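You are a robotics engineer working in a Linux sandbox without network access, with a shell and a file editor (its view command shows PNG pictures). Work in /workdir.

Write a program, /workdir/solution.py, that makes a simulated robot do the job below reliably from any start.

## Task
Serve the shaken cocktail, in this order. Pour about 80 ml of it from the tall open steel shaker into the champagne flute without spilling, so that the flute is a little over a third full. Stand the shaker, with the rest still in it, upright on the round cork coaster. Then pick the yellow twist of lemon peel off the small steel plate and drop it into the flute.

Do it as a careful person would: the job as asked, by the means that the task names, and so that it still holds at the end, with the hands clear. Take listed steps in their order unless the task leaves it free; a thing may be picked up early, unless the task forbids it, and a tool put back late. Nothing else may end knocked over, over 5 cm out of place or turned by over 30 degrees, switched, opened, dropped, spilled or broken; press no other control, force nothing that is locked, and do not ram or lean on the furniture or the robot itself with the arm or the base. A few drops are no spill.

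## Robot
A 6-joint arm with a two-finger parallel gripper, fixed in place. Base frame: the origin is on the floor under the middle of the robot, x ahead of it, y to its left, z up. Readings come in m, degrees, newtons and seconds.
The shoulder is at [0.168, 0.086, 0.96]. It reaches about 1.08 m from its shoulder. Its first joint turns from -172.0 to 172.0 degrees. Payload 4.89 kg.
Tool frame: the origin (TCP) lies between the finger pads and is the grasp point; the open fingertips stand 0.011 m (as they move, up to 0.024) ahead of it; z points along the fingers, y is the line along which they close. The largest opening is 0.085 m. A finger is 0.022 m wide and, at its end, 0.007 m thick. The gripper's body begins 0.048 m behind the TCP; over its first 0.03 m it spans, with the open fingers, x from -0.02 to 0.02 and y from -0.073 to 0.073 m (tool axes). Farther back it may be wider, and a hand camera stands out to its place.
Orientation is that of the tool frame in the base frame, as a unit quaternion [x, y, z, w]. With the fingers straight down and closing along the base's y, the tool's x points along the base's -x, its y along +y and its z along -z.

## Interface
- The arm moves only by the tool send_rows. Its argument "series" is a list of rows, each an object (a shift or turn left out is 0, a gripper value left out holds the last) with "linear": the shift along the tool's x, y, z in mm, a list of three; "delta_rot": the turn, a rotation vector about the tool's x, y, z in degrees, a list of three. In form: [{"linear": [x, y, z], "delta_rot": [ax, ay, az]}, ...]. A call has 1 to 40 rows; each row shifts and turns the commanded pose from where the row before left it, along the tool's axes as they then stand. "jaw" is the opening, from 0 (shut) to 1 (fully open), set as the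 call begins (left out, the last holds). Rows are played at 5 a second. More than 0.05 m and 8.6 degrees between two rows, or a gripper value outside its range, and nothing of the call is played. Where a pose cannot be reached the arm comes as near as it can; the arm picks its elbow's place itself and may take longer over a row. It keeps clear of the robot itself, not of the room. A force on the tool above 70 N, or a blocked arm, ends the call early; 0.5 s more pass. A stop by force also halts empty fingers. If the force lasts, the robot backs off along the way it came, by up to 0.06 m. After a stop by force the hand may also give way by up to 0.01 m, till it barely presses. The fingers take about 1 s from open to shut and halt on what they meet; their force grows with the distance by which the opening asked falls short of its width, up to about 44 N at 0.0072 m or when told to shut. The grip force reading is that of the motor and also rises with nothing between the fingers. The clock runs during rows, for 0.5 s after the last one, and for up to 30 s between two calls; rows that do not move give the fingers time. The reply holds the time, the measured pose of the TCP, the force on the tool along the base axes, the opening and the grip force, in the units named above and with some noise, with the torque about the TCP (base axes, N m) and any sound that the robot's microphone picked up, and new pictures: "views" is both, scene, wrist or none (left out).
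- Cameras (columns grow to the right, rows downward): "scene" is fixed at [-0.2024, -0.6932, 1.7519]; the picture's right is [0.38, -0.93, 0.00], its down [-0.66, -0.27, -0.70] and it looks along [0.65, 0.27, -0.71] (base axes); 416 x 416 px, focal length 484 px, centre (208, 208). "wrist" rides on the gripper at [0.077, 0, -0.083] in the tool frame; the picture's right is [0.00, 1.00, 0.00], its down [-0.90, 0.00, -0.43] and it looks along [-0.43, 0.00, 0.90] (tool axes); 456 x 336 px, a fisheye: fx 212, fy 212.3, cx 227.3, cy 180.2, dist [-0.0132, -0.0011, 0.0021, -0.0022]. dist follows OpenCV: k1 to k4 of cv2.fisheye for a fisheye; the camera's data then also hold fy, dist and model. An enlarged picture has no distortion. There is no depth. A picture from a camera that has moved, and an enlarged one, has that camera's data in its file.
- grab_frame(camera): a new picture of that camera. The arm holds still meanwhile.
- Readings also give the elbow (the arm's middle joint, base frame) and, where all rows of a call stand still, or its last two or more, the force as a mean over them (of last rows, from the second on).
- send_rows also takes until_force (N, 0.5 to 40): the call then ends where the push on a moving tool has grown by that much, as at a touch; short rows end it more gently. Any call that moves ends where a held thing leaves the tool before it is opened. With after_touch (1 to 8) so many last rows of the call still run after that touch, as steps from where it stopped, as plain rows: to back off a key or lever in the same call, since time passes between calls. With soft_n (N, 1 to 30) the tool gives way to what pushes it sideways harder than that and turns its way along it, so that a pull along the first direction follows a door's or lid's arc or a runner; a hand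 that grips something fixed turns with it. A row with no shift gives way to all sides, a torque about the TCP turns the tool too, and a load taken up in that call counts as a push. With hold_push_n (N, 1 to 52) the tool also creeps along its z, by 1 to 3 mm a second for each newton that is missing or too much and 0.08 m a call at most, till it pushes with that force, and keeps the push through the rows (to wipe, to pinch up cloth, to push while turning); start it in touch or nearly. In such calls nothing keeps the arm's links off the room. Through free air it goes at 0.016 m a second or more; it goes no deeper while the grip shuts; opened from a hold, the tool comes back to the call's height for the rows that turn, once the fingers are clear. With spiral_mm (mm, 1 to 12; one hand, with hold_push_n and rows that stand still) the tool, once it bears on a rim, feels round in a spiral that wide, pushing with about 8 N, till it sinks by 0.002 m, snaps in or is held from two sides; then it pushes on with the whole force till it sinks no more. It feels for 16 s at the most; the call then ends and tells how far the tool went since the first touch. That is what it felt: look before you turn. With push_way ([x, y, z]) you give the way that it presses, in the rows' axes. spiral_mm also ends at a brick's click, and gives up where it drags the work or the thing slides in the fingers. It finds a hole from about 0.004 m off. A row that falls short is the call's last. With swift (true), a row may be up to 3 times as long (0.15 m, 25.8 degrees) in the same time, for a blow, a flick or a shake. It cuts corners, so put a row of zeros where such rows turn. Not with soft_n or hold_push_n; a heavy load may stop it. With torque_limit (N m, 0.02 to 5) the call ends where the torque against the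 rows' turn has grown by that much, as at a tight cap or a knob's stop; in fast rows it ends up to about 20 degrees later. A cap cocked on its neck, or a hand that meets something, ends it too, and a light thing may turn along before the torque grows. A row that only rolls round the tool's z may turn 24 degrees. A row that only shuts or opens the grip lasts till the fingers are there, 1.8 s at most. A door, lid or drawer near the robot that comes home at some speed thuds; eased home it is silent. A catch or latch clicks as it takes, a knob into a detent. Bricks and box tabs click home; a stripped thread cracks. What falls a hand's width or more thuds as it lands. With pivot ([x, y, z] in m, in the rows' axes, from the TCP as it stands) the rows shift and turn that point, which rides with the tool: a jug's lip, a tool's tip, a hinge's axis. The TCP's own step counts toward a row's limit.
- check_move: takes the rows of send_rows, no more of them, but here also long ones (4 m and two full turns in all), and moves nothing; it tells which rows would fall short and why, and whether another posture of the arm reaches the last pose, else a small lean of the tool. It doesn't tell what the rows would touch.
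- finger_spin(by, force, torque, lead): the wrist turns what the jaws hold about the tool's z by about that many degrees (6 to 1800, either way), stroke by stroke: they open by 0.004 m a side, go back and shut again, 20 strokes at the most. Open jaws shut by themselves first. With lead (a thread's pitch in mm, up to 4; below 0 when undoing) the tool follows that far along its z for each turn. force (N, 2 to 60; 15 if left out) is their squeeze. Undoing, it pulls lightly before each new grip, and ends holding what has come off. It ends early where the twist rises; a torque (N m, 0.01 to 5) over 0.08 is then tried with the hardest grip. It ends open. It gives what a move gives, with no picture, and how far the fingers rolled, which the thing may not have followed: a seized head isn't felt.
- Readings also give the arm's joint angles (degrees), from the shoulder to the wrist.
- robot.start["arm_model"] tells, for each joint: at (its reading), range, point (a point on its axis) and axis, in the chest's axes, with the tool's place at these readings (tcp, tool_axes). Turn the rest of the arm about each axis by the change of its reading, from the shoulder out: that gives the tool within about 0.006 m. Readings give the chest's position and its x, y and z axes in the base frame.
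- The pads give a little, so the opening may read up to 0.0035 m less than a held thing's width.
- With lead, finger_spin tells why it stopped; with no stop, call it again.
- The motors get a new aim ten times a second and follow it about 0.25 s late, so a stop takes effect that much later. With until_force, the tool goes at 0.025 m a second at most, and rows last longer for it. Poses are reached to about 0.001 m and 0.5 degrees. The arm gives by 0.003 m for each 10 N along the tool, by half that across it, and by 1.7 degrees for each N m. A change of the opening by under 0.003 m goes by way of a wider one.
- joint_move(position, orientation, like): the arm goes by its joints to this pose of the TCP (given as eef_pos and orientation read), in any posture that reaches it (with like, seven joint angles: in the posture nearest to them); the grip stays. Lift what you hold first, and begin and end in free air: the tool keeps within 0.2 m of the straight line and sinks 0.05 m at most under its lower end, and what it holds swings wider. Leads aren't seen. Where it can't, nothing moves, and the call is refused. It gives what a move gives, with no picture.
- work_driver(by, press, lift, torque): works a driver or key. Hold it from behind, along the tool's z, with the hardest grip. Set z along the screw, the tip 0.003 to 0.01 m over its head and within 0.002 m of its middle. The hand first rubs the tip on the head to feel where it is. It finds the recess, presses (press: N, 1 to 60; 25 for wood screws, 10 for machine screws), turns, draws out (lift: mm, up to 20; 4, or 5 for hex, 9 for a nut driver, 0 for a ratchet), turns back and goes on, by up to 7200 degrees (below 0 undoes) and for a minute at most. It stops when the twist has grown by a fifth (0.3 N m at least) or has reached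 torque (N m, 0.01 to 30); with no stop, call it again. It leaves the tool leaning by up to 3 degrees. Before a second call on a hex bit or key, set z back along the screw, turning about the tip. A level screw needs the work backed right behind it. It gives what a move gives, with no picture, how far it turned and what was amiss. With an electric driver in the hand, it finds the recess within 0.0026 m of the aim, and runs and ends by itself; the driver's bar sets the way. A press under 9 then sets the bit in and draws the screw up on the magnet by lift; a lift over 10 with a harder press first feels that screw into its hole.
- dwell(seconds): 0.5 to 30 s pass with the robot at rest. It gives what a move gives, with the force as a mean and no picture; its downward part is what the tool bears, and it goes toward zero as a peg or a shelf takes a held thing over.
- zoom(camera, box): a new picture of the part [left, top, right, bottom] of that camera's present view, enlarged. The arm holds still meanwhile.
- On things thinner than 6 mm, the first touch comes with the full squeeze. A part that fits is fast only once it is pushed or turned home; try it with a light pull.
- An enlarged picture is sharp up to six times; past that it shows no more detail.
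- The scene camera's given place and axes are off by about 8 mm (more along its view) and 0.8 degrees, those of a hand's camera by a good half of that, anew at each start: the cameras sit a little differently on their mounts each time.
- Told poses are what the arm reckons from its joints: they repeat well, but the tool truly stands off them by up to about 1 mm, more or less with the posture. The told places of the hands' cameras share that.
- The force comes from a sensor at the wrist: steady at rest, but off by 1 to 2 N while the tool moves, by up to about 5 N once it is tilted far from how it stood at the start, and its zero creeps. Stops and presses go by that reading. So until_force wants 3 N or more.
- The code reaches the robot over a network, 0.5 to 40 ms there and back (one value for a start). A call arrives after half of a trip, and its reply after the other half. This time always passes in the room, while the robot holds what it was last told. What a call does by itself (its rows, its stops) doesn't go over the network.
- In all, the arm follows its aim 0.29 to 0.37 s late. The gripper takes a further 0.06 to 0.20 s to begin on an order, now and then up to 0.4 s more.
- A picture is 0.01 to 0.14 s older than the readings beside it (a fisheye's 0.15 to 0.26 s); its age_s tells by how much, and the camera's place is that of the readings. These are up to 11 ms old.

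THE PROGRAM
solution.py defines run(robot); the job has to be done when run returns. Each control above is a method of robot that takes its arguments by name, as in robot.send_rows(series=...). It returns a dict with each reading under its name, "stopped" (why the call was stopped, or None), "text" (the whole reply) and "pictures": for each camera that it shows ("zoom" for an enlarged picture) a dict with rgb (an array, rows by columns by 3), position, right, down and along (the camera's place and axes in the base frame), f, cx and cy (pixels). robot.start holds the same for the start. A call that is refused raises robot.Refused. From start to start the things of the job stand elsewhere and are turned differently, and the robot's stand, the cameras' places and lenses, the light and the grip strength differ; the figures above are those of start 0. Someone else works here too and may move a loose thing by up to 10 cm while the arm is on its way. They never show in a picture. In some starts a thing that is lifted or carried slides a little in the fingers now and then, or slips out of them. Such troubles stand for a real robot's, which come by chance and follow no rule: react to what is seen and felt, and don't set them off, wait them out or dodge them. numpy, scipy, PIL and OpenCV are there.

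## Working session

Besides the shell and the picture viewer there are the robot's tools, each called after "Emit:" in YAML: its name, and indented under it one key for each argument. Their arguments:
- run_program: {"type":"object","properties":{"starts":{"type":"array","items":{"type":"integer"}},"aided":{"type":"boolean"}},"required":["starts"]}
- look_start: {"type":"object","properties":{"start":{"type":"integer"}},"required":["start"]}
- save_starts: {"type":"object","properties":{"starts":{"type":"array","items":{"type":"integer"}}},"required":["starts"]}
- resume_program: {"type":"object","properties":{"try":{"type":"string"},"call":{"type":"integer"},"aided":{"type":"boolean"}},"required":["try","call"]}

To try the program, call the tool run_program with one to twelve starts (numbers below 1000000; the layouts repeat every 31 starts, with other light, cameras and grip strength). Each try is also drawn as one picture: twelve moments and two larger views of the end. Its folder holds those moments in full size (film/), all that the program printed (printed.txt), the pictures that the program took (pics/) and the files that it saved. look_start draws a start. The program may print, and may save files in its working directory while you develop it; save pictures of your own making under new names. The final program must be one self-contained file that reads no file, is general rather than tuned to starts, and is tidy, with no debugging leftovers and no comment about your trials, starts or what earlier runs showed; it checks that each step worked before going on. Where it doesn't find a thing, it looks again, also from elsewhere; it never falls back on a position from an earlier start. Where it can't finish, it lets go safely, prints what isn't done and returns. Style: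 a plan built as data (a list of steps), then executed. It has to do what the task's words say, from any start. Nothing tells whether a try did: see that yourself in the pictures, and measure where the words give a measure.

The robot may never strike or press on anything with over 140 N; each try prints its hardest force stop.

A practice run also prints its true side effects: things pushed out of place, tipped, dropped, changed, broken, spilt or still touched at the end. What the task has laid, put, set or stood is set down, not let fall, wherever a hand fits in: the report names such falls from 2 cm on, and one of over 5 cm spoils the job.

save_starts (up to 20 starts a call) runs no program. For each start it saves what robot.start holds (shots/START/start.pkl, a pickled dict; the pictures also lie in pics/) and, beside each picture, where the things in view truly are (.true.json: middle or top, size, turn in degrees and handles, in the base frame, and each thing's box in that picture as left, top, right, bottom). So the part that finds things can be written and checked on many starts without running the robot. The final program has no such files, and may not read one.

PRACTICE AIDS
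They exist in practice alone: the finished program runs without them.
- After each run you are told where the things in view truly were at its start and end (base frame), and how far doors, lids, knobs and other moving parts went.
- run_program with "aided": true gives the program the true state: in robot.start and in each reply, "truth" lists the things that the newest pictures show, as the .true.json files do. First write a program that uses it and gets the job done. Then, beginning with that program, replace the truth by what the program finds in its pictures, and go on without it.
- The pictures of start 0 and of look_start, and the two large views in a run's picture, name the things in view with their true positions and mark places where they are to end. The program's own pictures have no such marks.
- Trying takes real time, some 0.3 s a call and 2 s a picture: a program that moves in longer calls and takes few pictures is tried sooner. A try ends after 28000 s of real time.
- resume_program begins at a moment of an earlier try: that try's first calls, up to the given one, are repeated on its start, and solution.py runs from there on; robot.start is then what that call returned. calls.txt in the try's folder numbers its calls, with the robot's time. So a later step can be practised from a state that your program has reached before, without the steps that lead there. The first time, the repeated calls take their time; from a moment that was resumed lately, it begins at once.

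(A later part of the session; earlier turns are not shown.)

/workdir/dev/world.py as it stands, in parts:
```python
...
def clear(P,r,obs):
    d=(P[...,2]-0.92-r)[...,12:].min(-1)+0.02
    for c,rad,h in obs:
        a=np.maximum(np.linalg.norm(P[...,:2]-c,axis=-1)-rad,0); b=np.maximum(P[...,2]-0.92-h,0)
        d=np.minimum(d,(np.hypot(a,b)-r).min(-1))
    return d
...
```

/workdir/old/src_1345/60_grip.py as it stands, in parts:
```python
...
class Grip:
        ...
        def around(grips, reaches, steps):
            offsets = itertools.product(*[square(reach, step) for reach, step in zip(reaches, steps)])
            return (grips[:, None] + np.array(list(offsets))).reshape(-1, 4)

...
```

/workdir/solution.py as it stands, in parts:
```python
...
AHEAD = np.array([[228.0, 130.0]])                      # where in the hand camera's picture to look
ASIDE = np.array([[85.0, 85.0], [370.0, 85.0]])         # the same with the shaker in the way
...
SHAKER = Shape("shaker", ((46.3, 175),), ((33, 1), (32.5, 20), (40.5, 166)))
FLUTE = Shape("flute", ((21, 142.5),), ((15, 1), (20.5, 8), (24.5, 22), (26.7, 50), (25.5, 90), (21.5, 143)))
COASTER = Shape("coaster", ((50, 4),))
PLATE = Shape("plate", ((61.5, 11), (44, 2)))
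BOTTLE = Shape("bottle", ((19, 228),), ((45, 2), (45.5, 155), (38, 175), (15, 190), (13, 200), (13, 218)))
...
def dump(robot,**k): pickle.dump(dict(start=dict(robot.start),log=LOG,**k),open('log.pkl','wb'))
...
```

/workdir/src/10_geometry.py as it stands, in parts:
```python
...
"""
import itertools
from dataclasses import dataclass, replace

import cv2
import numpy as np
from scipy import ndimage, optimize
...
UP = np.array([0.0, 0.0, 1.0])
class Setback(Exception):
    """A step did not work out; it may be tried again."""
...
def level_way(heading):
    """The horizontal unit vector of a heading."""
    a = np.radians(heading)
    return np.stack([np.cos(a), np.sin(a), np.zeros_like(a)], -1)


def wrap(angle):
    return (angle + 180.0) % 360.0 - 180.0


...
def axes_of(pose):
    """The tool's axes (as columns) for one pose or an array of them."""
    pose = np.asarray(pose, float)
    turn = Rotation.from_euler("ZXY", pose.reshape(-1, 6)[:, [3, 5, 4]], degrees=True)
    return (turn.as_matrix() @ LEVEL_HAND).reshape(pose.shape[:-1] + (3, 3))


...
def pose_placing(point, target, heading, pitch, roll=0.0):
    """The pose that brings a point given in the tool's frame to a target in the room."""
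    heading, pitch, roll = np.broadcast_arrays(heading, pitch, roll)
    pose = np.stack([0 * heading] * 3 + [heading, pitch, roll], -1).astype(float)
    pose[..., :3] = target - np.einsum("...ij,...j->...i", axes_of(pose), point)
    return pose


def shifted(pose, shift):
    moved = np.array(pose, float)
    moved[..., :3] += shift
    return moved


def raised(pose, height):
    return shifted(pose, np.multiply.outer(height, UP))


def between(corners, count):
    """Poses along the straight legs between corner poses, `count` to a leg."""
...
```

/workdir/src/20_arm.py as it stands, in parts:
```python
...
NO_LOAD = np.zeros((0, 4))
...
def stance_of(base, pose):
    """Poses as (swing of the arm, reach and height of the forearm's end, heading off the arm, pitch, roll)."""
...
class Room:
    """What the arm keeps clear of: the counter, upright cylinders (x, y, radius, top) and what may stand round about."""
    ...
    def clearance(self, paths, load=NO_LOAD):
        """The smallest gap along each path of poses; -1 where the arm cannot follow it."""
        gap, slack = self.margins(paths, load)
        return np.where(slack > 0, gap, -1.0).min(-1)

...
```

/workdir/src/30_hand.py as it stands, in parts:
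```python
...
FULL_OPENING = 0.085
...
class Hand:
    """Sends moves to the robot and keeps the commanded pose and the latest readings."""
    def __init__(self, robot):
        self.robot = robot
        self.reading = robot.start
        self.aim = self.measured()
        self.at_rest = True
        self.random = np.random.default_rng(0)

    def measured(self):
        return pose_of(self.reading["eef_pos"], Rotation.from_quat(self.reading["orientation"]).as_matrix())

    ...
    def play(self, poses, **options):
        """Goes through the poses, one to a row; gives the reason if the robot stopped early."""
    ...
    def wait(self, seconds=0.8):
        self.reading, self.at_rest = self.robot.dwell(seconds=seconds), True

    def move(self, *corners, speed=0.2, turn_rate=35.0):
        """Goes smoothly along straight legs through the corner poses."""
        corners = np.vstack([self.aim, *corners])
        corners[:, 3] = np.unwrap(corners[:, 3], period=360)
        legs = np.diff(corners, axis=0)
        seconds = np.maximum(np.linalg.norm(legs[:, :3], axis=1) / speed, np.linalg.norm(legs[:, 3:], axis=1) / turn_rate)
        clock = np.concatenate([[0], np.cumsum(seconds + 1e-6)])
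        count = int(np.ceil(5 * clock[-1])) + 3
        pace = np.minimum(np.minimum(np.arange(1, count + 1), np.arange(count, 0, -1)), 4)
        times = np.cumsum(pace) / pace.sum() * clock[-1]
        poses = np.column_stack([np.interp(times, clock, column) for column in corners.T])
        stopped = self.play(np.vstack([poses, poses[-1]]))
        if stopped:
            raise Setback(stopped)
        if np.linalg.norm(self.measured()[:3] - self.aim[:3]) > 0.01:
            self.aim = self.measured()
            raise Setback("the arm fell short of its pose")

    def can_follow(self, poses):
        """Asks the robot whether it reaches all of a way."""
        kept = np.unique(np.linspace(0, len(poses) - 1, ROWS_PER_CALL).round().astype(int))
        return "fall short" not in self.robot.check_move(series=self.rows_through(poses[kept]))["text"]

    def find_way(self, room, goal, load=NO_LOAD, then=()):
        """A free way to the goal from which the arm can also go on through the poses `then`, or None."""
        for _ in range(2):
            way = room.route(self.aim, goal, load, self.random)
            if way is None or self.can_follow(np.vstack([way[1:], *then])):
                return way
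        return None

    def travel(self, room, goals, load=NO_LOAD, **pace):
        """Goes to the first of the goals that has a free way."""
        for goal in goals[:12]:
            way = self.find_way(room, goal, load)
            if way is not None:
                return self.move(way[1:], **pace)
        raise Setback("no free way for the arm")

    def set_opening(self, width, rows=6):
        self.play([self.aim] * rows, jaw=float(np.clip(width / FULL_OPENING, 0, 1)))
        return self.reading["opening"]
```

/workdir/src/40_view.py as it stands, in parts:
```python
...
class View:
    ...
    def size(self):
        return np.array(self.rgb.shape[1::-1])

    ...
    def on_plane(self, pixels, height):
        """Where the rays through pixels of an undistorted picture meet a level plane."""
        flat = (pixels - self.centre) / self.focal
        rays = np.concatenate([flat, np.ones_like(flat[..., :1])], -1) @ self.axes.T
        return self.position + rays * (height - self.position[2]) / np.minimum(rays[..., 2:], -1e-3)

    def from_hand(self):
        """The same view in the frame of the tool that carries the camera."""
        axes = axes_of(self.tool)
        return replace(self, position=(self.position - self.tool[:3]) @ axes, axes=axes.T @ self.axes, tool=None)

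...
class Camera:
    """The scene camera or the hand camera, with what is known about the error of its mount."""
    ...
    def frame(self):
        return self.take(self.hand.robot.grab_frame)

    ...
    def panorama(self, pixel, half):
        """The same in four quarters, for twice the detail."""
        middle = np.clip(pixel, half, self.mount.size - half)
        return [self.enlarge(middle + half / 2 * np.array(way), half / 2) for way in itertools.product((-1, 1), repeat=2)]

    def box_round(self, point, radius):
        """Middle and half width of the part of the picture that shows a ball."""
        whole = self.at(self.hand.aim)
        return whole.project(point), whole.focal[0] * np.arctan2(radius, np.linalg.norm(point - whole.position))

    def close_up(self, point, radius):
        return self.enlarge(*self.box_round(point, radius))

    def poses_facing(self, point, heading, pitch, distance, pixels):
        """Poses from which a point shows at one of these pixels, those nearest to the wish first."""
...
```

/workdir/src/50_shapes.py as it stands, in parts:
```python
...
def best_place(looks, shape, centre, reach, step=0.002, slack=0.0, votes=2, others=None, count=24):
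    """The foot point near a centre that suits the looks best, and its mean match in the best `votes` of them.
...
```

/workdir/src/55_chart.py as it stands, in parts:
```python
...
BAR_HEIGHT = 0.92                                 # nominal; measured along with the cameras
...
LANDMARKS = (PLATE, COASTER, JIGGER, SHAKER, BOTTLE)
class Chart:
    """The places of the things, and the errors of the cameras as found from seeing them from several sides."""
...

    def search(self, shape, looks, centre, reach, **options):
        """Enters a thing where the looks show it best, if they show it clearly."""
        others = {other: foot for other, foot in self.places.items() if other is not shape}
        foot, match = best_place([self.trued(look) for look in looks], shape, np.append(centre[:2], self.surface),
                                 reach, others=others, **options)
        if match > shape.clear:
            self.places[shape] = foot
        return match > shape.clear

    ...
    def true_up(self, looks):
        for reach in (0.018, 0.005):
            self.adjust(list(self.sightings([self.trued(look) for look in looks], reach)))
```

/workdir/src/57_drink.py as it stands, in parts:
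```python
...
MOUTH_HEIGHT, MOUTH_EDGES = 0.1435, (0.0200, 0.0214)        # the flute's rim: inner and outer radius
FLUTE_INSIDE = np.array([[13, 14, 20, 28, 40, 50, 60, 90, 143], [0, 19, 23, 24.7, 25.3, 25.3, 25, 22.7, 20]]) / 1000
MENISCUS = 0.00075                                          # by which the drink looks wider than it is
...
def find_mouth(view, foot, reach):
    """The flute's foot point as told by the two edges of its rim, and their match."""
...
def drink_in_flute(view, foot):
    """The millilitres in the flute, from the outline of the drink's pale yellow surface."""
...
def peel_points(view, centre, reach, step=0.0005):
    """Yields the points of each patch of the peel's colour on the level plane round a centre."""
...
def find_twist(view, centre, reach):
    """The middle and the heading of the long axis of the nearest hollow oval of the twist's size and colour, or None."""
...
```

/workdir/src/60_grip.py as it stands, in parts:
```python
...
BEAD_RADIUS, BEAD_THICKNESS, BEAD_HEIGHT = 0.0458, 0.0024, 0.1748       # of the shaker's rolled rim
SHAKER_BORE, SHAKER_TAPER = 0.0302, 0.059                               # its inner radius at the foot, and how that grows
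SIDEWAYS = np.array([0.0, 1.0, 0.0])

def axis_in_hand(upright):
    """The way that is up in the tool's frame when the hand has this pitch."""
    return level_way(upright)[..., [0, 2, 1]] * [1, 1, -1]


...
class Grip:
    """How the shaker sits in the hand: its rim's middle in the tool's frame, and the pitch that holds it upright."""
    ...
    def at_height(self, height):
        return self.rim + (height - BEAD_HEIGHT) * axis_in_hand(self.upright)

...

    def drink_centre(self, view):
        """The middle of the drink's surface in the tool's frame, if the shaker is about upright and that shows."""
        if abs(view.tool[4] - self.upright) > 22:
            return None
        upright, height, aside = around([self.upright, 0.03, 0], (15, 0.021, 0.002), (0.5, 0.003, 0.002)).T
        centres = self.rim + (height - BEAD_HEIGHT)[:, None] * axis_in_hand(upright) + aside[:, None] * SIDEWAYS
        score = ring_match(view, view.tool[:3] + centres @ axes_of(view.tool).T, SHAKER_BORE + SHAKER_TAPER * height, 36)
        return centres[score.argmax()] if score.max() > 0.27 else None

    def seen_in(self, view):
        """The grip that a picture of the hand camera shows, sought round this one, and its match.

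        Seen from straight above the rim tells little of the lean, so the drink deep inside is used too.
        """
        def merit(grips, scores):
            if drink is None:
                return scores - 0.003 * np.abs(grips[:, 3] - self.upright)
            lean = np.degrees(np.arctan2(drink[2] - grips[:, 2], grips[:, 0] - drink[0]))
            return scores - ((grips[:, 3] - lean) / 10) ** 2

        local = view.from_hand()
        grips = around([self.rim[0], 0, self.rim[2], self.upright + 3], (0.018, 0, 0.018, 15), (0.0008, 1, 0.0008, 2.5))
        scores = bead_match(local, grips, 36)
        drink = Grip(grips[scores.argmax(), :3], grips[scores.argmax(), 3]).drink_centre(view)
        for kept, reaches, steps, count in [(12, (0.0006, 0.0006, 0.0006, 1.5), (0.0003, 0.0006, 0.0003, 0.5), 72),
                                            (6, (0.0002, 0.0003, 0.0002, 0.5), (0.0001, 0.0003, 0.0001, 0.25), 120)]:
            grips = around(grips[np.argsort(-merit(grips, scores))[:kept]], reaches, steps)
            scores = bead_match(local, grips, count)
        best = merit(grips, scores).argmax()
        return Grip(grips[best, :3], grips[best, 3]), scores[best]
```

View /workdir/v/s.png

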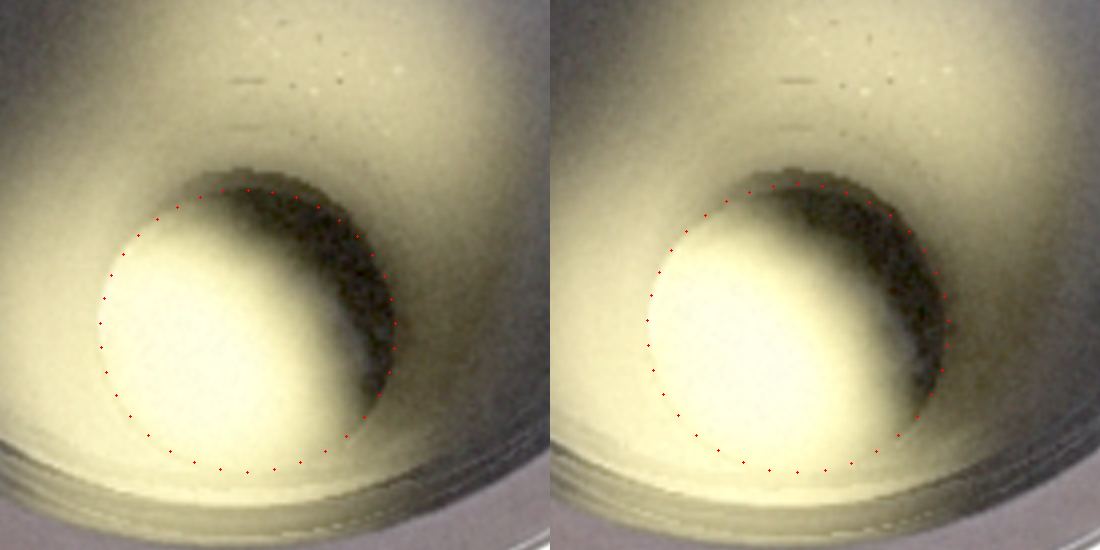

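```bash
cd /workdir; python - <<'E'
p='src/60_grip.py'; s=open(p).read()
s=s.replace('''SIDEWAYS = np''','''DRINK_LEVEL, LEVEL_PER_ML = 0.040, 0.0003                               # in the shaker
SIDEWAYS = np''')
s=s.replace('def drink_centre(self, view):','def drink_centre(self, view, poured):')
s=s.replace('''        upright, height, aside = around([self.upright, 0.03, 0], (15, 0.021, 0.002), (0.5, 0.003, 0.002)).T
''','''        expected = [self.upright, DRINK_LEVEL - LEVEL_PER_ML * poured, 0]
        upright, height, aside = around(expected, (15, 0.003, 0.002), (0.25, 0.0015, 0.001)).T
''')
s=s.replace('def seen_in(self, view):','def seen_in(self, view, poured):').replace('.drink_centre(view)','.drink_centre(view, poured)').replace('score.max() > 0.27','score.max() > 0.25')
open(p,'w').write(s)

p='src/55_chart.py'; s=open(p).read()
s=s.replace('''        others = {other: foot for other, foot in self.places.items() if other is not shape}
''','''        others = {other: foot for other, foot in self.places.items() if other is not shape and {other, shape} != {SHAKER, COASTER}}
''')
if not s.endswith('\n'): s+='\n'
open(p,'w').write(s)
E
cat > src/70_job.py <<'E'
# ---------------------------------------------------------------- getting about

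HEADINGS = np.arange(-180.0, 180.0, 5.0)
STATIONS = ((-90, 45), (-20, 52), (80, 48), (-55, 58), (30, 58), (120, 55))     # heading off the arm's way out, pitch
OVER_EVERYTHING = 0.22


class Worker:
    """Knows where the things stand, looks for them, and finds free ways between them."""

    def __init__(self, robot):
        self.hand = Hand(robot)
        self.eye, self.scene = Camera(self.hand, "wrist"), Camera(self.hand, "scene")
        self.chart = Chart(self.eye, self.scene)
        self.base = np.array(robot.start["chest position"]) + robot.start["arm_model"]["point"][0]
        self.workplace = []                       # places round which the bar holds nothing unknown
        self.missing = set()                      # things that are not where they were
        self.grip = None                          # on the shaker

    @property
    def places(self):
        return self.chart.places

    @property
    def load(self):
        return NO_LOAD if self.grip is None else self.grip.load

    @property
    def pace(self):
        return {} if self.grip is None else {"speed": 0.12, "turn_rate": 25.0}

    def bearing(self, point):
        return np.degrees(np.arctan2(point[1] - self.base[1], point[0] - self.base[0]))

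    def room(self, without=None, lowest=0.0):
        cylinders = [(*foot[:2], radius, foot[2] + top) for shape, foot in self.places.items()
                     if shape is not without for radius, top in shape.cylinders]
        lowest = max([lowest] + [shape.height for shape in self.missing])
        return Room(self.base, self.chart.surface, cylinders, self.workplace, lowest)

    def go_and_face(self, point, heading, pitch, distance, lowest=0.0):
        """Goes to where the hand camera has a free view of a point."""
        room = self.room(lowest=lowest)
        poses = self.eye.poses_facing(point, heading, pitch, distance, AHEAD if self.grip is None else ASIDE)
        self.hand.travel(room, poses[room.clearance(poses[:, None], self.load) > 0.025][::3], self.load, **self.pace)

    def choices(self, path, ranges, target):
        """The options for which a path to the target is free, the roomiest and handiest first.

        An option is a heading and one value of each further range, whose early values are preferred.
        """
        options = np.array(list(itertools.product(*ranges)), float)
        rank = np.indices([len(values) for values in ranges])[1:].sum(0).ravel()
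        paths = path(*options.T)
        gaps = self.room(without=target, lowest=-0.06).clearance(between(paths, 5), self.load)
        turn = (stance_of(self.base, paths[:, 0]) - stance_of(self.base, self.hand.aim))[:, 3]
        cost = 10 * np.exp(-gaps / 0.015) + np.abs(turn) / 200 + 0.5 * rank
        order = [i for i in np.argsort(cost) if gaps[i] > 0.005]
        if not order:
            raise Setback(f"no room for the hand at the {target.name}")
        return options[order]

    def begin(self, path, ranges, target):
        """Travels to the beginning of the path with the best of the options, and gives that option."""
        for option in self.choices(path, ranges, target)[:24:2]:
            corners = path(*option)
            way = self.hand.find_way(self.room(), corners[0], self.load, then=[between(corners, 4)])
            if way is not None:
                self.hand.move(way[1:], **self.pace)
                return option
        raise Setback(f"no free way to the {target.name}")

    def touch_down(self, depth):
        """Lowers the hand until it meets something, by `depth` at the most."""
        steps = np.arange(0.001, depth, 0.001)
        if not self.hand.play(raised(np.tile(self.hand.aim, (len(steps), 1)), -steps), until_force=4):
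            raise Setback("the hand met nothing on its way down")

    def survey(self):
        """Finds the things roughly with the scene camera, then exactly from several sides with the hand camera."""
        chart, overview = self.chart, self.scene.mount
        self.hand.set_opening(FULL_OPENING)
        looks = [self.scene.panorama(overview.size / 2, overview.size.min() / 2)]
        middle = overview.on_plane(overview.centre, BAR_HEIGHT)
        for shape in (PLATE, COASTER, SHAKER, BOTTLE):
            chart.search(shape, looks, middle, 0.6, step=0.003)
        middle = chart.middle(middle)
        chart.places = {}
        for count, (turn, pitch) in enumerate(STATIONS, 1):
            outward = self.bearing(middle)
            lowest = FLUTE.height if BOTTLE in self.places and SHAKER in self.places else OVER_EVERYTHING
            self.go_and_face(middle + 0.06 * UP + 0.02 * level_way(outward), outward + turn, pitch, 0.5, lowest)
            looks.append(self.eye.panorama(AHEAD[0], 120))
            if count >= 2:
                for shape in [shape for shape in LANDMARKS if shape not in self.places]:
                    chart.search(shape, looks[1:], middle, 0.4, slack=0.008)
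                middle = chart.middle(middle)
            if count >= 3:
                chart.true_up(looks)
                chart.search(FLUTE, looks, middle, 0.4, slack=0.002, votes=4)
                if len(self.places) > len(LANDMARKS):
                    break
        unseen = [shape.name for shape in (SHAKER, FLUTE, COASTER, PLATE) if shape not in self.places]
        if unseen:
            raise Setback("no sight of the " + " or the ".join(unseen))
        self.workplace = list(self.places.values())

    def seek(self, shape):
        """Looks for a thing round where it stood, from one side after another."""
        centre, looks = self.places[shape], []
        for turn in (0, -60, 60, -110, 110):
            with suppress(Setback):
                heading = self.hand.aim[3] if turn == 0 else self.bearing(centre) + turn
                self.go_and_face(centre + shape.middle, heading, 55 if self.grip is None else self.grip.upright + 30, 0.42)
            looks += [camera.panorama(*camera.box_round(centre + shape.middle, 0.2)) for camera in (self.eye, self.scene)]
            if self.chart.search(shape, looks, centre, 0.18, slack=0.002):
                self.missing.discard(shape)
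                self.workplace.append(self.places[shape])
                return
        raise Setback(f"no sight of the {shape.name}")

    def note_place(self, shape, foot, seen):
        """Takes over a new measure of a thing's place; more than a small change spoils the move under way."""
        if not seen:
            self.missing.add(shape)
            raise Setback(f"the {shape.name} is not where it was")
        shift, self.places[shape] = np.linalg.norm(foot - self.places[shape]), foot
        if shift > 0.015:
            raise Setback(f"the {shape.name} has moved")

    def confirm(self, shape):
        """Takes a close look at a thing with the hand camera."""
        view = self.eye.close_up(self.places[shape] + shape.middle, max(shape.height / 2, shape.radius) + 0.03)
        foot, match = fit([view], shape, self.places[shape], 0.025)
        self.note_place(shape, foot, match > shape.clear)

    def watch(self, shape):
        """Sees with the scene camera whether a thing that the hand camera cannot see shows up somewhere else."""
        view = self.scene.close_up(self.places[shape] + shape.middle, 0.17)
        others = {other: foot for other, foot in self.places.items() if other is not shape}
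        foot, match = best_place([[view]], shape, self.places[shape], 0.12, others=others)
        if match > shape.clear and np.linalg.norm(foot - self.places[shape]) > 0.015:
            self.note_place(shape, foot, True)


# ---------------------------------------------------------------- the job

GRASP_HEIGHT = 0.11
GRASP_PITCHES = (28.0, 32.0, 36.0)                # a flat hand reaches deepest round the shaker
SHAKER_WIDTHS = (0.066, 0.081)                    # openings that hold it
CARRY_HEIGHT = 0.165                              # of the shaker's foot: over the flute's rim
RISES = (CARRY_HEIGHT, 0.11, 0.06)
BACK_OUT = 0.075
REGRIPS = 2

SERVING, ML_PER_DEGREE = 80.0, 14.0               # once it flows, so much runs out for each degree of tilt
HOVER_TILT, DRY_TILT, FIRST_TILT, LAST_TILT = 68.0, 72.0, 77.5, 90.0
SPINS = (0.0, 25.0, -25.0, 45.0, -45.0)           # of the hand round the shaker's axis, away from straight behind it
LIP_BEFORE_AXIS, LIP_OVER_MOUTH = 0.008, 0.012

TWIST_IN_FINGERS = np.array([0.0, 0.0, 0.021])
TWIST_SQUEEZE, TWIST_HELD = 0.021, 0.0225         # the opening asked for, and the least that it leaves
DROP_PITCHES = (30.0, 38.0, 46.0)                 # a flat hand holds the twist edge down


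class Bartender(Worker):
    def __init__(self, robot):
        super().__init__(robot)
        self.shaker_home = None                   # where it was picked up
        self.regrips = 0
        self.served = 0.0
        self.twist = None                         # its middle and heading where it lies
        self.twist_in_hand = None
        self.twist_lost_at = None

    # ------------------------------------------------------------ holding the shaker

    def grasp_path(self, heading, rise, pitch):
        beyond = np.multiply.outer((pitch - GRASP_PITCHES[0]) * 0.0009, UP)       # keeps the palm off the wall
        middle = self.places[SHAKER] + GRASP_HEIGHT * UP
        before, grasp = (pose_placing(beyond + back * UP, middle, heading, pitch) for back in (BACK_OUT, 0))
        return np.stack([raised(before, rise - 0.04), before, grasp, raised(grasp, rise)], -2)

    def pick_up_shaker(self):
        self.hand.set_opening(FULL_OPENING)
        option = self.begin(self.grasp_path, (HEADINGS, RISES, GRASP_PITCHES), SHAKER)
        self.confirm(SHAKER)
        with self.hand.retreating_on_setback():
            self.hand.move(self.grasp_path(*option)[1], speed=0.12)
            self.confirm(SHAKER)
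            *_, grasp, lifted = self.grasp_path(*option)
            self.hand.move(grasp, speed=0.06)
        self.shaker_home = self.places.pop(SHAKER)
        self.grip = Grip((self.shaker_home + BEAD_HEIGHT * UP - grasp[:3]) @ axes_of(grasp), grasp[4])
        self.hand.set_opening(0, rows=8)
        self.check_grip()
        self.hand.move(lifted, speed=0.08)
        self.check_grip()

    def holds_shaker(self):
        return self.grip is not None and SHAKER_WIDTHS[0] < self.hand.reading["opening"] < SHAKER_WIDTHS[1]

    def check_grip(self):
        """Sees how the shaker sits in the fingers, and tells whether it has slid."""
        view = self.eye.frame()
        if not self.holds_shaker():
            raise Setback("the shaker is not in the fingers")
        grip, match = self.grip.seen_in(view, self.served)
        slid = match > 0.3 and np.linalg.norm(grip.rim - self.grip.rim) > 0.0025
        if slid or match > 0.3 and abs(view.tool[4] - grip.upright) < 20:
            self.grip = grip
        return slid

    def set_down_path(self, place, heading, rise):
        down = pose_placing(self.grip.at_height(0), place, heading, self.grip.upright)
        back = shifted(down, -BACK_OUT * axes_of(down)[..., 2])
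        return np.stack([raised(down, rise), raised(down, 0.03), raised(down, 0.012), back, raised(back, rise - 0.04)], -2)

    def set_down(self, place, under=None):
        """Stands the shaker on a place, watching the thing under it till the last moment."""
        path = partial(self.set_down_path, place)
        option = self.begin(path, (HEADINGS, RISES), under or SHAKER)
        self.check_grip()
        with self.hand.retreating_on_setback():
            self.hand.move(path(*option)[:2], speed=0.08, turn_rate=15)
            if under:
                self.watch(under)
            self.check_grip()
            self.hand.move(path(*option)[1:3], speed=0.05, turn_rate=15)
            self.touch_down(0.026)
        self.leave_shaker(place[2], option[1])

    def leave_shaker(self, height, rise):
        """Opens the fingers and draws them away from the shaker."""
        axes = axes_of(self.hand.aim)
        self.places[SHAKER] = np.append((self.hand.aim[:3] + axes @ self.grip.at_height(0))[:2], height)
        self.grip = None
        self.hand.set_opening(FULL_OPENING, rows=8)
        back = shifted(self.hand.aim, -BACK_OUT * axes[:, 2])
        self.hand.move(back, speed=0.06)
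        self.hand.move(raised(back, rise - 0.04), speed=0.12)

    def glance_at(self, shape, heading):
        """Looks at a thing past the shaker in the hand."""
        self.go_and_face(self.places[shape] + shape.middle, heading, self.grip.upright + 30, 0.36)
        self.check_grip()
        self.confirm(shape)

    # ------------------------------------------------------------ pouring

    def pour_pose(self, heading, spin, tilt, lowered):
        """The shaker's lip over the flute: close over its mouth, or so high that the whole shaker clears it."""
        high = CARRY_HEIGHT + SHAKER.height * np.cos(np.radians(tilt + 4.5))
        lip = self.places[FLUTE] - LIP_BEFORE_AXIS * level_way(heading) + (FLUTE.height + LIP_OVER_MOUTH if lowered else high) * UP
        turns = np.stack(np.broadcast_arrays(tilt, spin, self.grip.upright), -1)
        aside, roll, pitch = Rotation.from_euler("YZY", turns, degrees=True).as_euler("ZXY", degrees=True).T
        return pose_placing(self.grip.lip(spin), lip, heading + aside, pitch, roll)

    def pour_path(self, heading, spin):
        stages = [(30, False), (50, False), (HOVER_TILT, False), (DRY_TILT, True), (LAST_TILT, True)]
        return np.stack([self.pour_pose(heading, spin, *stage) for stage in stages], -2)

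    def look_into_flute(self, reach):
        """Finds the flute's mouth under the lip and measures what is in the flute."""
        foot = self.places[FLUTE]
        view = self.eye.close_up(foot + 0.11 * UP, 0.034)
        seen, match = find_mouth(view, foot, reach)
        self.note_place(FLUTE, np.append(seen[:2], foot[2]), match > 0.24)
        return drink_in_flute(view, seen)

    def pour(self):
        self.glance_at(FLUTE, self.choices(self.pour_path, (HEADINGS, SPINS), FLUTE)[0, 0])
        option = self.begin(self.pour_path, (HEADINGS, SPINS), FLUTE)
        try:
            self.hand.move(self.pour_path(*option)[1:3], speed=0.1, turn_rate=14)
            if self.check_grip():
                self.insist_on_firm_grip()
                self.hand.move(self.pour_path(*option)[2], speed=0.06, turn_rate=10)
            self.look_into_flute(0.012)
            self.dose(partial(self.pour_pose, *option, lowered=True))
        finally:
            self.hand.move(self.pour_path(*option)[2::-1], speed=0.1, turn_rate=14)

    def dose(self, pose_at):
        """Tilts on bit by bit, each time by no more than lets out what the flute still lacks."""
        self.hand.move(pose_at(DRY_TILT), speed=0.04, turn_rate=4)
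        tilt = FIRST_TILT + max(self.served - SERVING / 2, 0) / ML_PER_DEGREE
        try:
            while True:
                self.hand.move(pose_at(tilt), speed=0.03, turn_rate=2)
                self.hand.wait(2.5)
                self.served = max(self.served, self.look_into_flute(0.003))
                if self.served > SERVING - 3:
                    return
                earlier = self.grip
                tilt += np.clip((SERVING - self.served) / ML_PER_DEGREE, 0.4, 2.5)
                if self.check_grip():
                    self.insist_on_firm_grip()
                    tilt -= min(self.grip.upright - earlier.upright, 6)
                if tilt > LAST_TILT:
                    raise Setback("too little comes out of the shaker")
        finally:
            self.hand.move(pose_at(HOVER_TILT), speed=0.05, turn_rate=10)
            self.hand.wait(2.0)

    def insist_on_firm_grip(self):
        if self.grip.loose and self.regrips < REGRIPS:
            raise Setback("the shaker has slid far in the fingers")

    def stand_shaker(self):
        def top():
            return self.places[COASTER] + COASTER.height * UP

        self.glance_at(COASTER, self.choices(partial(self.set_down_path, top()), (HEADINGS, RISES), COASTER)[0, 0])
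        self.set_down(top(), under=COASTER)
        self.confirm(SHAKER)
        view = self.eye.close_up(top(), 0.08)
        foot, match = fit([view], COASTER, self.places[COASTER], 0.025)
        self.note_place(COASTER, foot, match > 0.3)
        if np.linalg.norm(self.places[SHAKER] - top()) > 0.012:
            raise Setback("the shaker stands off the middle of the coaster")

    # ------------------------------------------------------------ the twist

    def twist_near(self, centre, reach):
        """The twist as the hand camera shows it near a point on the bar or the plate, or None."""
        view = self.eye.close_up(centre, reach + 0.02)
        return find_twist(view, np.append(centre[:2], self.chart.surface + 0.0055), reach + 0.02)

    def seek_twist(self):
        """Looks for the twist on its plate, and then round where it was lost."""
        plate = self.places[PLATE]
        lost = plate if self.twist_lost_at is None else np.append(self.twist_lost_at[:2], plate[2])
        for centre, reach, turn in [(plate, 0.05, 0), (lost, 0.15, 0), (lost, 0.2, -70), (lost, 0.2, 70), (plate, 0.2, 0)]:
            self.go_and_face(centre, self.bearing(centre) + turn, 70, 0.22 + 1.2 * reach)
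            if reach < PLATE.radius:
                self.confirm(PLATE)
            self.twist = self.twist_near(centre, reach)
            if self.twist:
                return
        raise Setback("no sight of the twist")

    def twist_path(self, turn, pitch):
        middle, heading = self.twist
        touch = pose_placing(TWIST_IN_FINGERS - 0.002 * UP, middle, heading + turn, pitch)
        return np.stack([raised(touch, 0.07), raised(touch, 0.012)], -2)

    def pick_up_twist(self):
        self.hand.set_opening(0.046)
        self.seek_twist()
        turn, pitch = self.begin(self.twist_path, ((0, 180), (90, 80, 100, 70, 110)), PLATE)
        (expected, heading), self.twist = self.twist, self.twist_near(self.twist[0], 0.03)
        if not self.twist or np.linalg.norm(self.twist[0] - expected) > 0.015:
            raise Setback("the twist is not where it was")
        self.twist = self.twist[0], heading + wrap(2 * (self.twist[1] - heading)) / 2
        above, near = self.twist_path(turn, pitch)
        with self.hand.retreating_on_setback():
            self.hand.move(above, near, speed=0.08)
            self.touch_down(0.026)
            self.hand.move(raised(self.hand.aim, 0.004))
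            self.hand.set_opening(TWIST_SQUEEZE, rows=8)
            self.twist_in_hand = TWIST_IN_FINGERS
            self.hand.move(above, speed=0.08)
        self.check_twist()

    def check_twist(self):
        """Sees where the twist sits between the fingers."""
        view = self.eye.close_up(self.hand.aim[:3] + axes_of(self.hand.aim) @ TWIST_IN_FINGERS, 0.035)
        patches = [patch[:, 0].max() for patch in peel_points(view.from_hand(), TWIST_IN_FINGERS, 0.03)
                   if np.abs(patch[:, 1]).max() < 0.016]
        if self.hand.reading["opening"] < TWIST_HELD:
            raise Setback("the twist is not in the fingers")
        if patches:
            self.twist_in_hand = TWIST_IN_FINGERS + [np.clip(max(patches) - 0.0195, -0.012, 0.012), 0, 0]

    def drop_path(self, heading, pitch):
        drop = pose_placing(self.twist_in_hand, self.places[FLUTE] + (FLUTE.height + 0.016) * UP, heading, pitch)
        stages = [(0.04, 0.15), (0.02, 0.08), (0.015, 0.0), (0.0, 0.0)]
        return np.stack([shifted(drop, rise * UP - back * level_way(heading)) for rise, back in stages], -2)

    def drop_twist(self):
        option = self.begin(self.drop_path, (HEADINGS, DROP_PITCHES), FLUTE)
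        self.confirm(FLUTE)
        with self.hand.retreating_on_setback():
            self.hand.move(self.drop_path(*option)[1], speed=0.08)
            self.check_twist()
            self.confirm(FLUTE)
            self.hand.move(self.drop_path(*option)[2:], speed=0.06)
        path = self.drop_path(*option)
        self.hand.set_opening(0.05, rows=10)
        self.twist_in_hand, self.twist_lost_at = None, self.places[FLUTE]
        self.hand.move(path[2::-1], speed=0.08)
        self.confirm(FLUTE)
        for turn in (-60, 60):
            self.go_and_face(self.places[FLUTE], option[0] + turn, 60, 0.42)
            if self.twist_near(self.places[FLUTE], 0.15):
                raise Setback("the twist fell beside the flute")

    # ------------------------------------------------------------ working through the plan

    def take_stock(self):
        """Sees what is still in the hand, and finds what has gone missing."""
        self.hand.wait()
        if self.grip is not None and not self.holds_shaker():
            self.leave_shaker(self.chart.surface, RISES[1])
            self.missing.add(SHAKER)
        if self.twist_in_hand is not None and self.hand.reading["opening"] < TWIST_HELD:
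            self.twist_in_hand, self.twist_lost_at = None, self.hand.aim[:3]
        for shape in list(self.missing):
            self.seek(shape)
        if self.grip is not None and self.grip.loose and self.regrips < REGRIPS and self.served <= SERVING - 3:
            self.regrips += 1
            self.set_down(self.shaker_home)

    def carry_out(self, step):
        """Tries a step until it has worked, and tells whether it did."""
        for _ in range(step.tries):
            try:
                self.take_stock()
                if step.needs and self.grip is None and self.twist_in_hand is None:
                    step.needs(self)
                step.action(self)
                return True
            except (Setback, self.hand.robot.Refused) as trouble:
                print(f"Could not {step.aim}: {trouble}")
        return False

    def let_go(self):
        """Puts back whatever is in the hand."""
        with suppress(Setback, self.hand.robot.Refused):
            self.missing.clear()
            if self.grip is not None:
                self.set_down(self.shaker_home)
            elif self.twist_in_hand is not None:
                self.twist = self.places[PLATE] + 0.0055 * UP, self.bearing(self.places[PLATE])
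                above, near = self.twist_path(*self.begin(self.twist_path, (HEADINGS, (90,)), PLATE))
                self.hand.move(raised(near, -0.006), speed=0.08)
                self.hand.set_opening(0.046)
                self.hand.move(above, speed=0.08)


@dataclass(frozen=True)
class Step:
    aim: str
    action: callable
    needs: callable = None                        # the picking up to do again if the hand is empty
    tries: int = 5


PLAN = [
    Step("find the things on the bar", Bartender.survey, tries=2),
    Step("pick up the shaker", Bartender.pick_up_shaker),
    Step("pour 80 ml into the flute", Bartender.pour, needs=Bartender.pick_up_shaker, tries=7),
    Step("stand the shaker on the coaster", Bartender.stand_shaker, needs=Bartender.pick_up_shaker),
    Step("pick up the twist", Bartender.pick_up_twist),
    Step("drop the twist into the flute", Bartender.drop_twist, needs=Bartender.pick_up_twist),
]


def run(robot):
    bartender = Bartender(robot)
    for number, step in enumerate(PLAN):
        if not bartender.carry_out(step):
            bartender.let_go()
            print("Not done: " + "; ".join(left.aim for left in PLAN[number:]))
            return
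    print(f"Served {bartender.served:.0f} ml with the twist; the shaker stands on the coaster.")
E
python - <<'E'
p='/workdir/src/10_geometry.py'; s=open(p).read()
s=s.replace('''import itertools
from dataclasses import dataclass, replace
''','''import itertools
from contextlib import contextmanager, suppress
from dataclasses import dataclass, replace
from functools import partial
''')
open(p,'w').write(s)
p='/workdir/src/30_hand.py'; s=open(p).read()
s=s.replace('''    def can_follow(self''','''    @contextmanager
    def retreating_on_setback(self):
        """Brings the hand back to where it stands now if what follows goes wrong."""
        start = self.aim
        try:
            yield
        except Setback:
            self.move(start, speed=0.08)
            raise

    def can_follow(self''')
open(p,'w').write(s)
p='/workdir/src/55_chart.py'; s=open(p).read()
s=s.replace('''    def search(self''','''    def middle(self, otherwise):
        """The middle of the things that stand together."""
        feet = np.array(list(self.places.values()) or [otherwise])
        away = np.linalg.norm(feet - np.median(feet, 0), axis=1)
        return feet[away <= max(0.4, away.min())].mean(0)

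    def search(self''')
open(p,'w').write(s)
E
```

```text
(no output)
```

```bash
cd /workdir; python - <<'E'
def sub(p,*pairs):
    s=open(p).read()
    for a,b in pairs:
        assert s.count(a)==1,(s.count(a),a); s=s.replace(a,b)
    open(p,'w').write(s)
sub('src/30_hand.py',
('''        """Brings the hand back to where it stands now if what follows goes wrong."""
        start = self.aim
''','''        """Brings the hand back the way it came if what follows goes wrong."""
        self.trail = [self.aim]
'''),('self.move(start, speed=0.08)','self.move(self.trail[::-1], speed=0.08)'),
('''        self.at_rest = True
        self.random''','''        self.at_rest = True
        self.trail = []                           # where its moves began
        self.random'''),
('''        corners = np.vstack([self.aim, *corners])
''','''        self.trail.append(self.aim)
        corners = np.vstack([self.aim, *corners])
'''))
sub('src/70_job.py',
('''    def pick_up_shaker(self):
''','''    def pick_up_shaker(self):
        if self.grip is not None:
            return
'''),
('''    def pick_up_twist(self):
''','''    def pick_up_twist(self):
        if self.twist_in_hand is not None:
            return
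'''),
('''                if step.needs and self.grip is None and self.twist_in_hand is None:
''','''                if step.needs:
'''),
('68.0, 72.0, 77.5, 90.0','68.0, 72.0, 76.5, 90.0'),
('''SERVING, ML_PER_DEGREE = 80.0, 14.0               # once it flows, so much runs out for each degree of tilt
''','''SERVING, ENOUGH = 80.0, 77.0                      # millilitres
ML_PER_DEGREE = 14.0                              # at the most, once it flows
'''),
('''        self.served = 0.0
''','''        self.has_poured = False
        self.served = 0.0
'''),
('''        view = self.eye.close_up(foot + 0.11 * UP, 0.034)
        seen, match = find_mouth(view, foot, reach)
        self.note_place(FLUTE, np.append(seen[:2], foot[2]), match > 0.24)
''','''        for _ in range(2):
            view = self.eye.close_up(foot + 0.11 * UP, 0.034)
            seen, match = find_mouth(view, foot, reach)
            if match > MOUTH_CLEAR:
                break
            self.hand.wait(1.5)
        self.note_place(FLUTE, np.append(seen[:2], foot[2]), match > MOUTH_CLEAR)
'''),
('''        tilt = FIRST_TILT + max(self.served - SERVING / 2, 0) / ML_PER_DEGREE
        try:
            while True:
                self.hand.move(pose_at(tilt), speed=0.03, turn_rate=2)
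                self.hand.wait(2.5)
                self.served = max(self.served, self.look_into_flute(0.003))
                if self.served > SERVING - 3:
                    return
                earlier = self.grip
                tilt += np.clip((SERVING - self.served) / ML_PER_DEGREE, 0.4, 2.5)
                if self.check_grip():
                    self.insist_on_firm_grip()
                    tilt -= min(self.grip.upright - earlier.upright, 6)
                if tilt > LAST_TILT:
                    raise Setback("too little comes out of the shaker")
''','''        if self.has_poured:
            self.served = max(self.served, self.look_into_flute(0.003))
        tilt = FIRST_TILT + max(self.served - SERVING / 2, 0) / ML_PER_DEGREE
        try:
            while self.served < ENOUGH:
                earlier = self.grip
                if self.check_grip():
                    self.insist_on_firm_grip()
                    tilt -= min(self.grip.upright - earlier.upright, 6)
                if tilt > LAST_TILT:
                    raise Setback("too little comes out of the shaker")
                self.has_poured = True
                self.hand.move(pose_at(tilt), speed=0.03, turn_rate=2)
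                self.hand.wait(2.5)
                self.served = max(self.served, self.look_into_flute(0.003))
                tilt += np.clip((SERVING - self.served) / ML_PER_DEGREE, 0.4, 3.0)
'''),
('''        self.note_place(COASTER, foot, match > 0.3)
''','''        if match < COASTER_HALF_HIDDEN:
            self.places[SHAKER][2] = self.chart.surface
        self.note_place(COASTER, foot, match >= COASTER_HALF_HIDDEN)
'''),
('''REGRIPS = 2
''','''REGRIPS = 2
COASTER_HALF_HIDDEN = 0.3                         # the match that it still has under the shaker
'''),
('''        for turn in (-60, 60):
            self.go_and_face(self.places[FLUTE], option[0] + turn, 60, 0.42)
            if self.twist_near(self.places[FLUTE], 0.15):
                raise Setback("the twist fell beside the flute")
''','''        beside = self.twist_near(self.places[FLUTE], 0.12)
        self.go_and_face(self.places[FLUTE], option[0], 65, 0.45)
        if beside or self.twist_near(self.places[FLUTE], 0.15):
            raise Setback("the twist fell beside the flute")
'''),
('self.served <= SERVING - 3','self.served < ENOUGH'))
sub('src/57_drink.py',('''FLUTE_INSIDE = np''','''MOUTH_CLEAR = 0.24
FLUTE_INSIDE = np'''))
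E
cat > dev/rec2.py <<'E'


# ---- development recorder
import pickle, time, traceback
LOG=[]; EV=[]; TAG=['']; _H=[None]
def ev(*a): EV.append('%.1f %s [%d] '%(_H[0].reading['clock'],TAG[0],len(LOG)-1)+' '.join(str(np.round(x,4).tolist()) if isinstance(x,(float,np.ndarray,np.floating)) else str(x) for x in a))
_take=Camera.take
def _rec(self,control,**k):
    def c(**kk):
        reply=control(**kk); r=self.hand.reading
        LOG.append(dict(cam=self.name,pic=next(iter(reply['pictures'].values())),tool=self.hand.measured() if self.rides else None,aim=self.hand.aim.copy(),err=self.error.copy(),truth=reply.get('truth'),tag=TAG[0],clock=r['clock'],opening=r['opening'],force=r['wrist_force'])); return reply
    return _take(self,c,**k)
Camera.take=_rec
def _wrap(owner,name,show):
    f=owner[name] if isinstance(owner,dict) else getattr(owner,name)
    def g(*a,**k):
        r=f(*a,**k); s=show(r,*a,**k)
        if s is not None: ev(name,*s)
        return r
    if isinstance(owner,dict): owner[name]=g
    else: setattr(owner,name,g)
G=globals(); SUM=[]
_wrap(G,'best_place',lambda r,l,sh,c,reach,*a,**k:(sh.name,len(l),r[0],r[1]) if reach>0.06 else None)
_wrap(G,'fit',lambda r,l,sh,f,reach:(sh.name,r[0],((r[0]-f)*1e3).round(1)[:2],r[1]) if TAG[0]!='survey' else None)
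_wrap(G,'find_mouth',lambda r,v,f,reach:(((r[0]-f)*1e3).round(1),r[1]))
_wrap(G,'drink_in_flute',lambda r,*a:(SUM.append('%d'%r),(float(r),np.array(_H[0].reading['wrist_force']),_H[0].aim[3:]))[1])
_wrap(G,'find_twist',lambda r,*a:r or ('none',))
_wrap(Grip,'seen_in',lambda r,g,v,p:((np.linalg.norm(r[0].rim-g.rim)>0.0035 and SUM.append('u%d>%d'%(g.upright,r[0].upright))),((r[0].rim*1e3).round(1),r[0].upright,'d',round(1e3*r[0].rim@axis_in_hand(r[0].upright-90),1),r[1],'pitch',v.tool[4],'open',_H[0].reading['opening'],np.array(_H[0].reading['wrist_force'])))[1])
_wrap(Worker,'begin',lambda r,b,path,rg,t:(t.name,r,float(b.room(without=t,lowest=-0.06).clearance(between(path(*r),5),b.load))))
_wrap(Worker,'touch_down',lambda r,b,d:(b.hand.aim[2]-b.hand.trail[-1][2],b.hand.aim[:3]))
_wrap(Bartender,'check_twist',lambda r,b:(b.twist_in_hand,b.hand.reading['opening']))
_wrap(Hand,'play',lambda r,*a,**k:(r,) if r else None)
_wrap(Chart,'true_up',lambda r,c,l:(c.surface,c.eye.error,c.scene.error))
_co=Bartender.carry_out
def _co2(self,step):
    _H[0]=self.hand; TAG[0]=step.action.__name__; _H.append(self); return _co(self,step)
Bartender.carry_out=_co2
_print=print
def print(*a,**k): ev('PRINT',*a); _print(*a,**k)
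_run=run
def run(robot):
    try: _run(robot)
    except Exception: traceback.print_exc()
    finally:
        _print(*SUM); b=_H[-1]
        try:
            TAG[0]='end'; b.scene.close_up(b.places[FLUTE]+0.07*UP,0.1)
        except Exception: pass
        pickle.dump(dict(start=dict(robot.start),log=LOG,ev=EV,places={s.name:p for s,p in b.places.items()},surface=b.chart.surface),open('log.pkl','wb')); open('ev.txt','w').write('\n'.join(EV)+'\n')
E
cat > dev/build.sh <<'E'
#!/bin/sh
cd /workdir
python - "$@" <<'P'
import glob,sys,re
s='\n\n\n'.join(open(f).read().strip('\n') for f in sorted(glob.glob('src/*.py')))+'\n'
for extra in sys.argv[1:]: s+=open(extra).read()
open('solution.py','w').write(s); compile(s,'solution.py','exec'); print(len(s.splitlines()),'lines')
P
E
chmod +x dev/build.sh; dev/build.sh dev/rec2.py; python -m pyflakes solution.py 2>&1 | head
```

```text
1373 lines
python3.13: No module named pyflakes
```

Emit:
run_program:
  starts: [124,127]

```text
start 124: the program ran to its end; ended at 261 s after 138 calls; force stops 0; side effects: none; picture: runs/019_start124/film.png
truly, at the start (base frame, m): cocktail shaker middle [0.233, -0.592, 1.008], turned -106.0 degrees; champagne flute middle [0.429, -0.678, 0.991], turned -103.0 degrees; coaster middle [0.531, -0.49, 0.923], turned 66.0 degrees; lemon twist middle [0.568, -0.659, 0.927], turned 0.0 degrees; Ivystill gin bottle middle [0.174, -0.428, 1.036], turned 6.0 degrees; shaker cap middle [-0.06, -0.428, 0.988], turned 0.0 degrees; sugar syrup bottle middle [-0.109, -0.622, 0.985], turned -75.0 degrees; strainer lid middle [-0.06, -0.428, 0.958], turned 0.0 degrees; ice cube middle [-0.192, -0.558, 0.99], turned -2.0 degrees; ice cube middle [-0.196, -0.54, 0.966],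 turned 0.0 degrees; gallery tray middle [-0.162, -0.598, 0.963], turned 0.0 degrees; ice cube middle [-0.234, -0.555, 0.989], turned 3.0 degrees; ice cube middle [-0.213, -0.571, 0.965], turned -1.0 degrees; lemon juice bottle middle [-0.202, -0.658, 0.985], turned -5.0 degrees; ice cup middle [-0.212, -0.55, 0.964], turned 0.0 degrees; ice cube middle [-0.228, -0.538, 0.966], turned 0.0 degrees
truly, at the end (base frame, m): cocktail shaker middle [0.533, -0.493, 1.014], turned -51.0 degrees; champagne flute middle [0.429, -0.678, 0.991], turned -103.0 degrees; coaster middle [0.531, -0.49, 0.923], turned 66.0 degrees; jigger middle [0.381, -0.495, 0.958], turned 0.0 degrees; Ivystill gin bottle middle [0.174, -0.428, 1.036], turned 6.0 degrees; garnish plate middle [0.57, -0.66, 0.926], turned 0.0 degrees
truly, parts that move: grenadine pump slides from 0 (shut) to 13 (open) mm: -0 at the start, -0 to -0 on the way, -0 at the end
Served 82 ml with the twist; the shaker stands on the coaster.
0 8 43 76 81

start 127: the program ran to its end; ended at 310 s after 160 calls; force stops 0; side effects: none; picture: runs/019_start127/film.png
truly, at the start (base frame, m): cocktail shaker middle [0.212, -0.594, 1.008], turned -147.0 degrees; champagne flute middle [0.207, -0.756, 0.991], turned 165.0 degrees; coaster middle [0.497, -0.447, 0.923], turned -45.0 degrees; lemon twist middle [0.518, -0.659, 0.927], turned 0.0 degrees
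truly, at the end (base frame, m): cocktail shaker middle [0.496, -0.446, 1.014], turned 0.0 degrees; champagne flute middle [0.207, -0.756, 0.991], turned 165.0 degrees; coaster middle [0.497, -0.447, 0.923], turned -45.0 degrees; jigger middle [0.331, -0.495, 0.958], turned 0.0 degrees; garnish plate middle [0.52, -0.66, 0.926], turned 0.0 degrees; Ivystill gin bottle middle [0.124, -0.428, 1.036], turned 6.0 degrees
truly, parts that move: grenadine pump slides from 0 (shut) to 13 (open) mm: -0 at the start, -0 to -0 on the way, -0 at the end
Could not pick up the twist: stopped in row 7: the held thing left the tool; the commanded pose is now the measured one
Served 86 ml with the twist; the shaker stands on the coaster.
0 0 16 54 76 85 u32>44 u44>45
```

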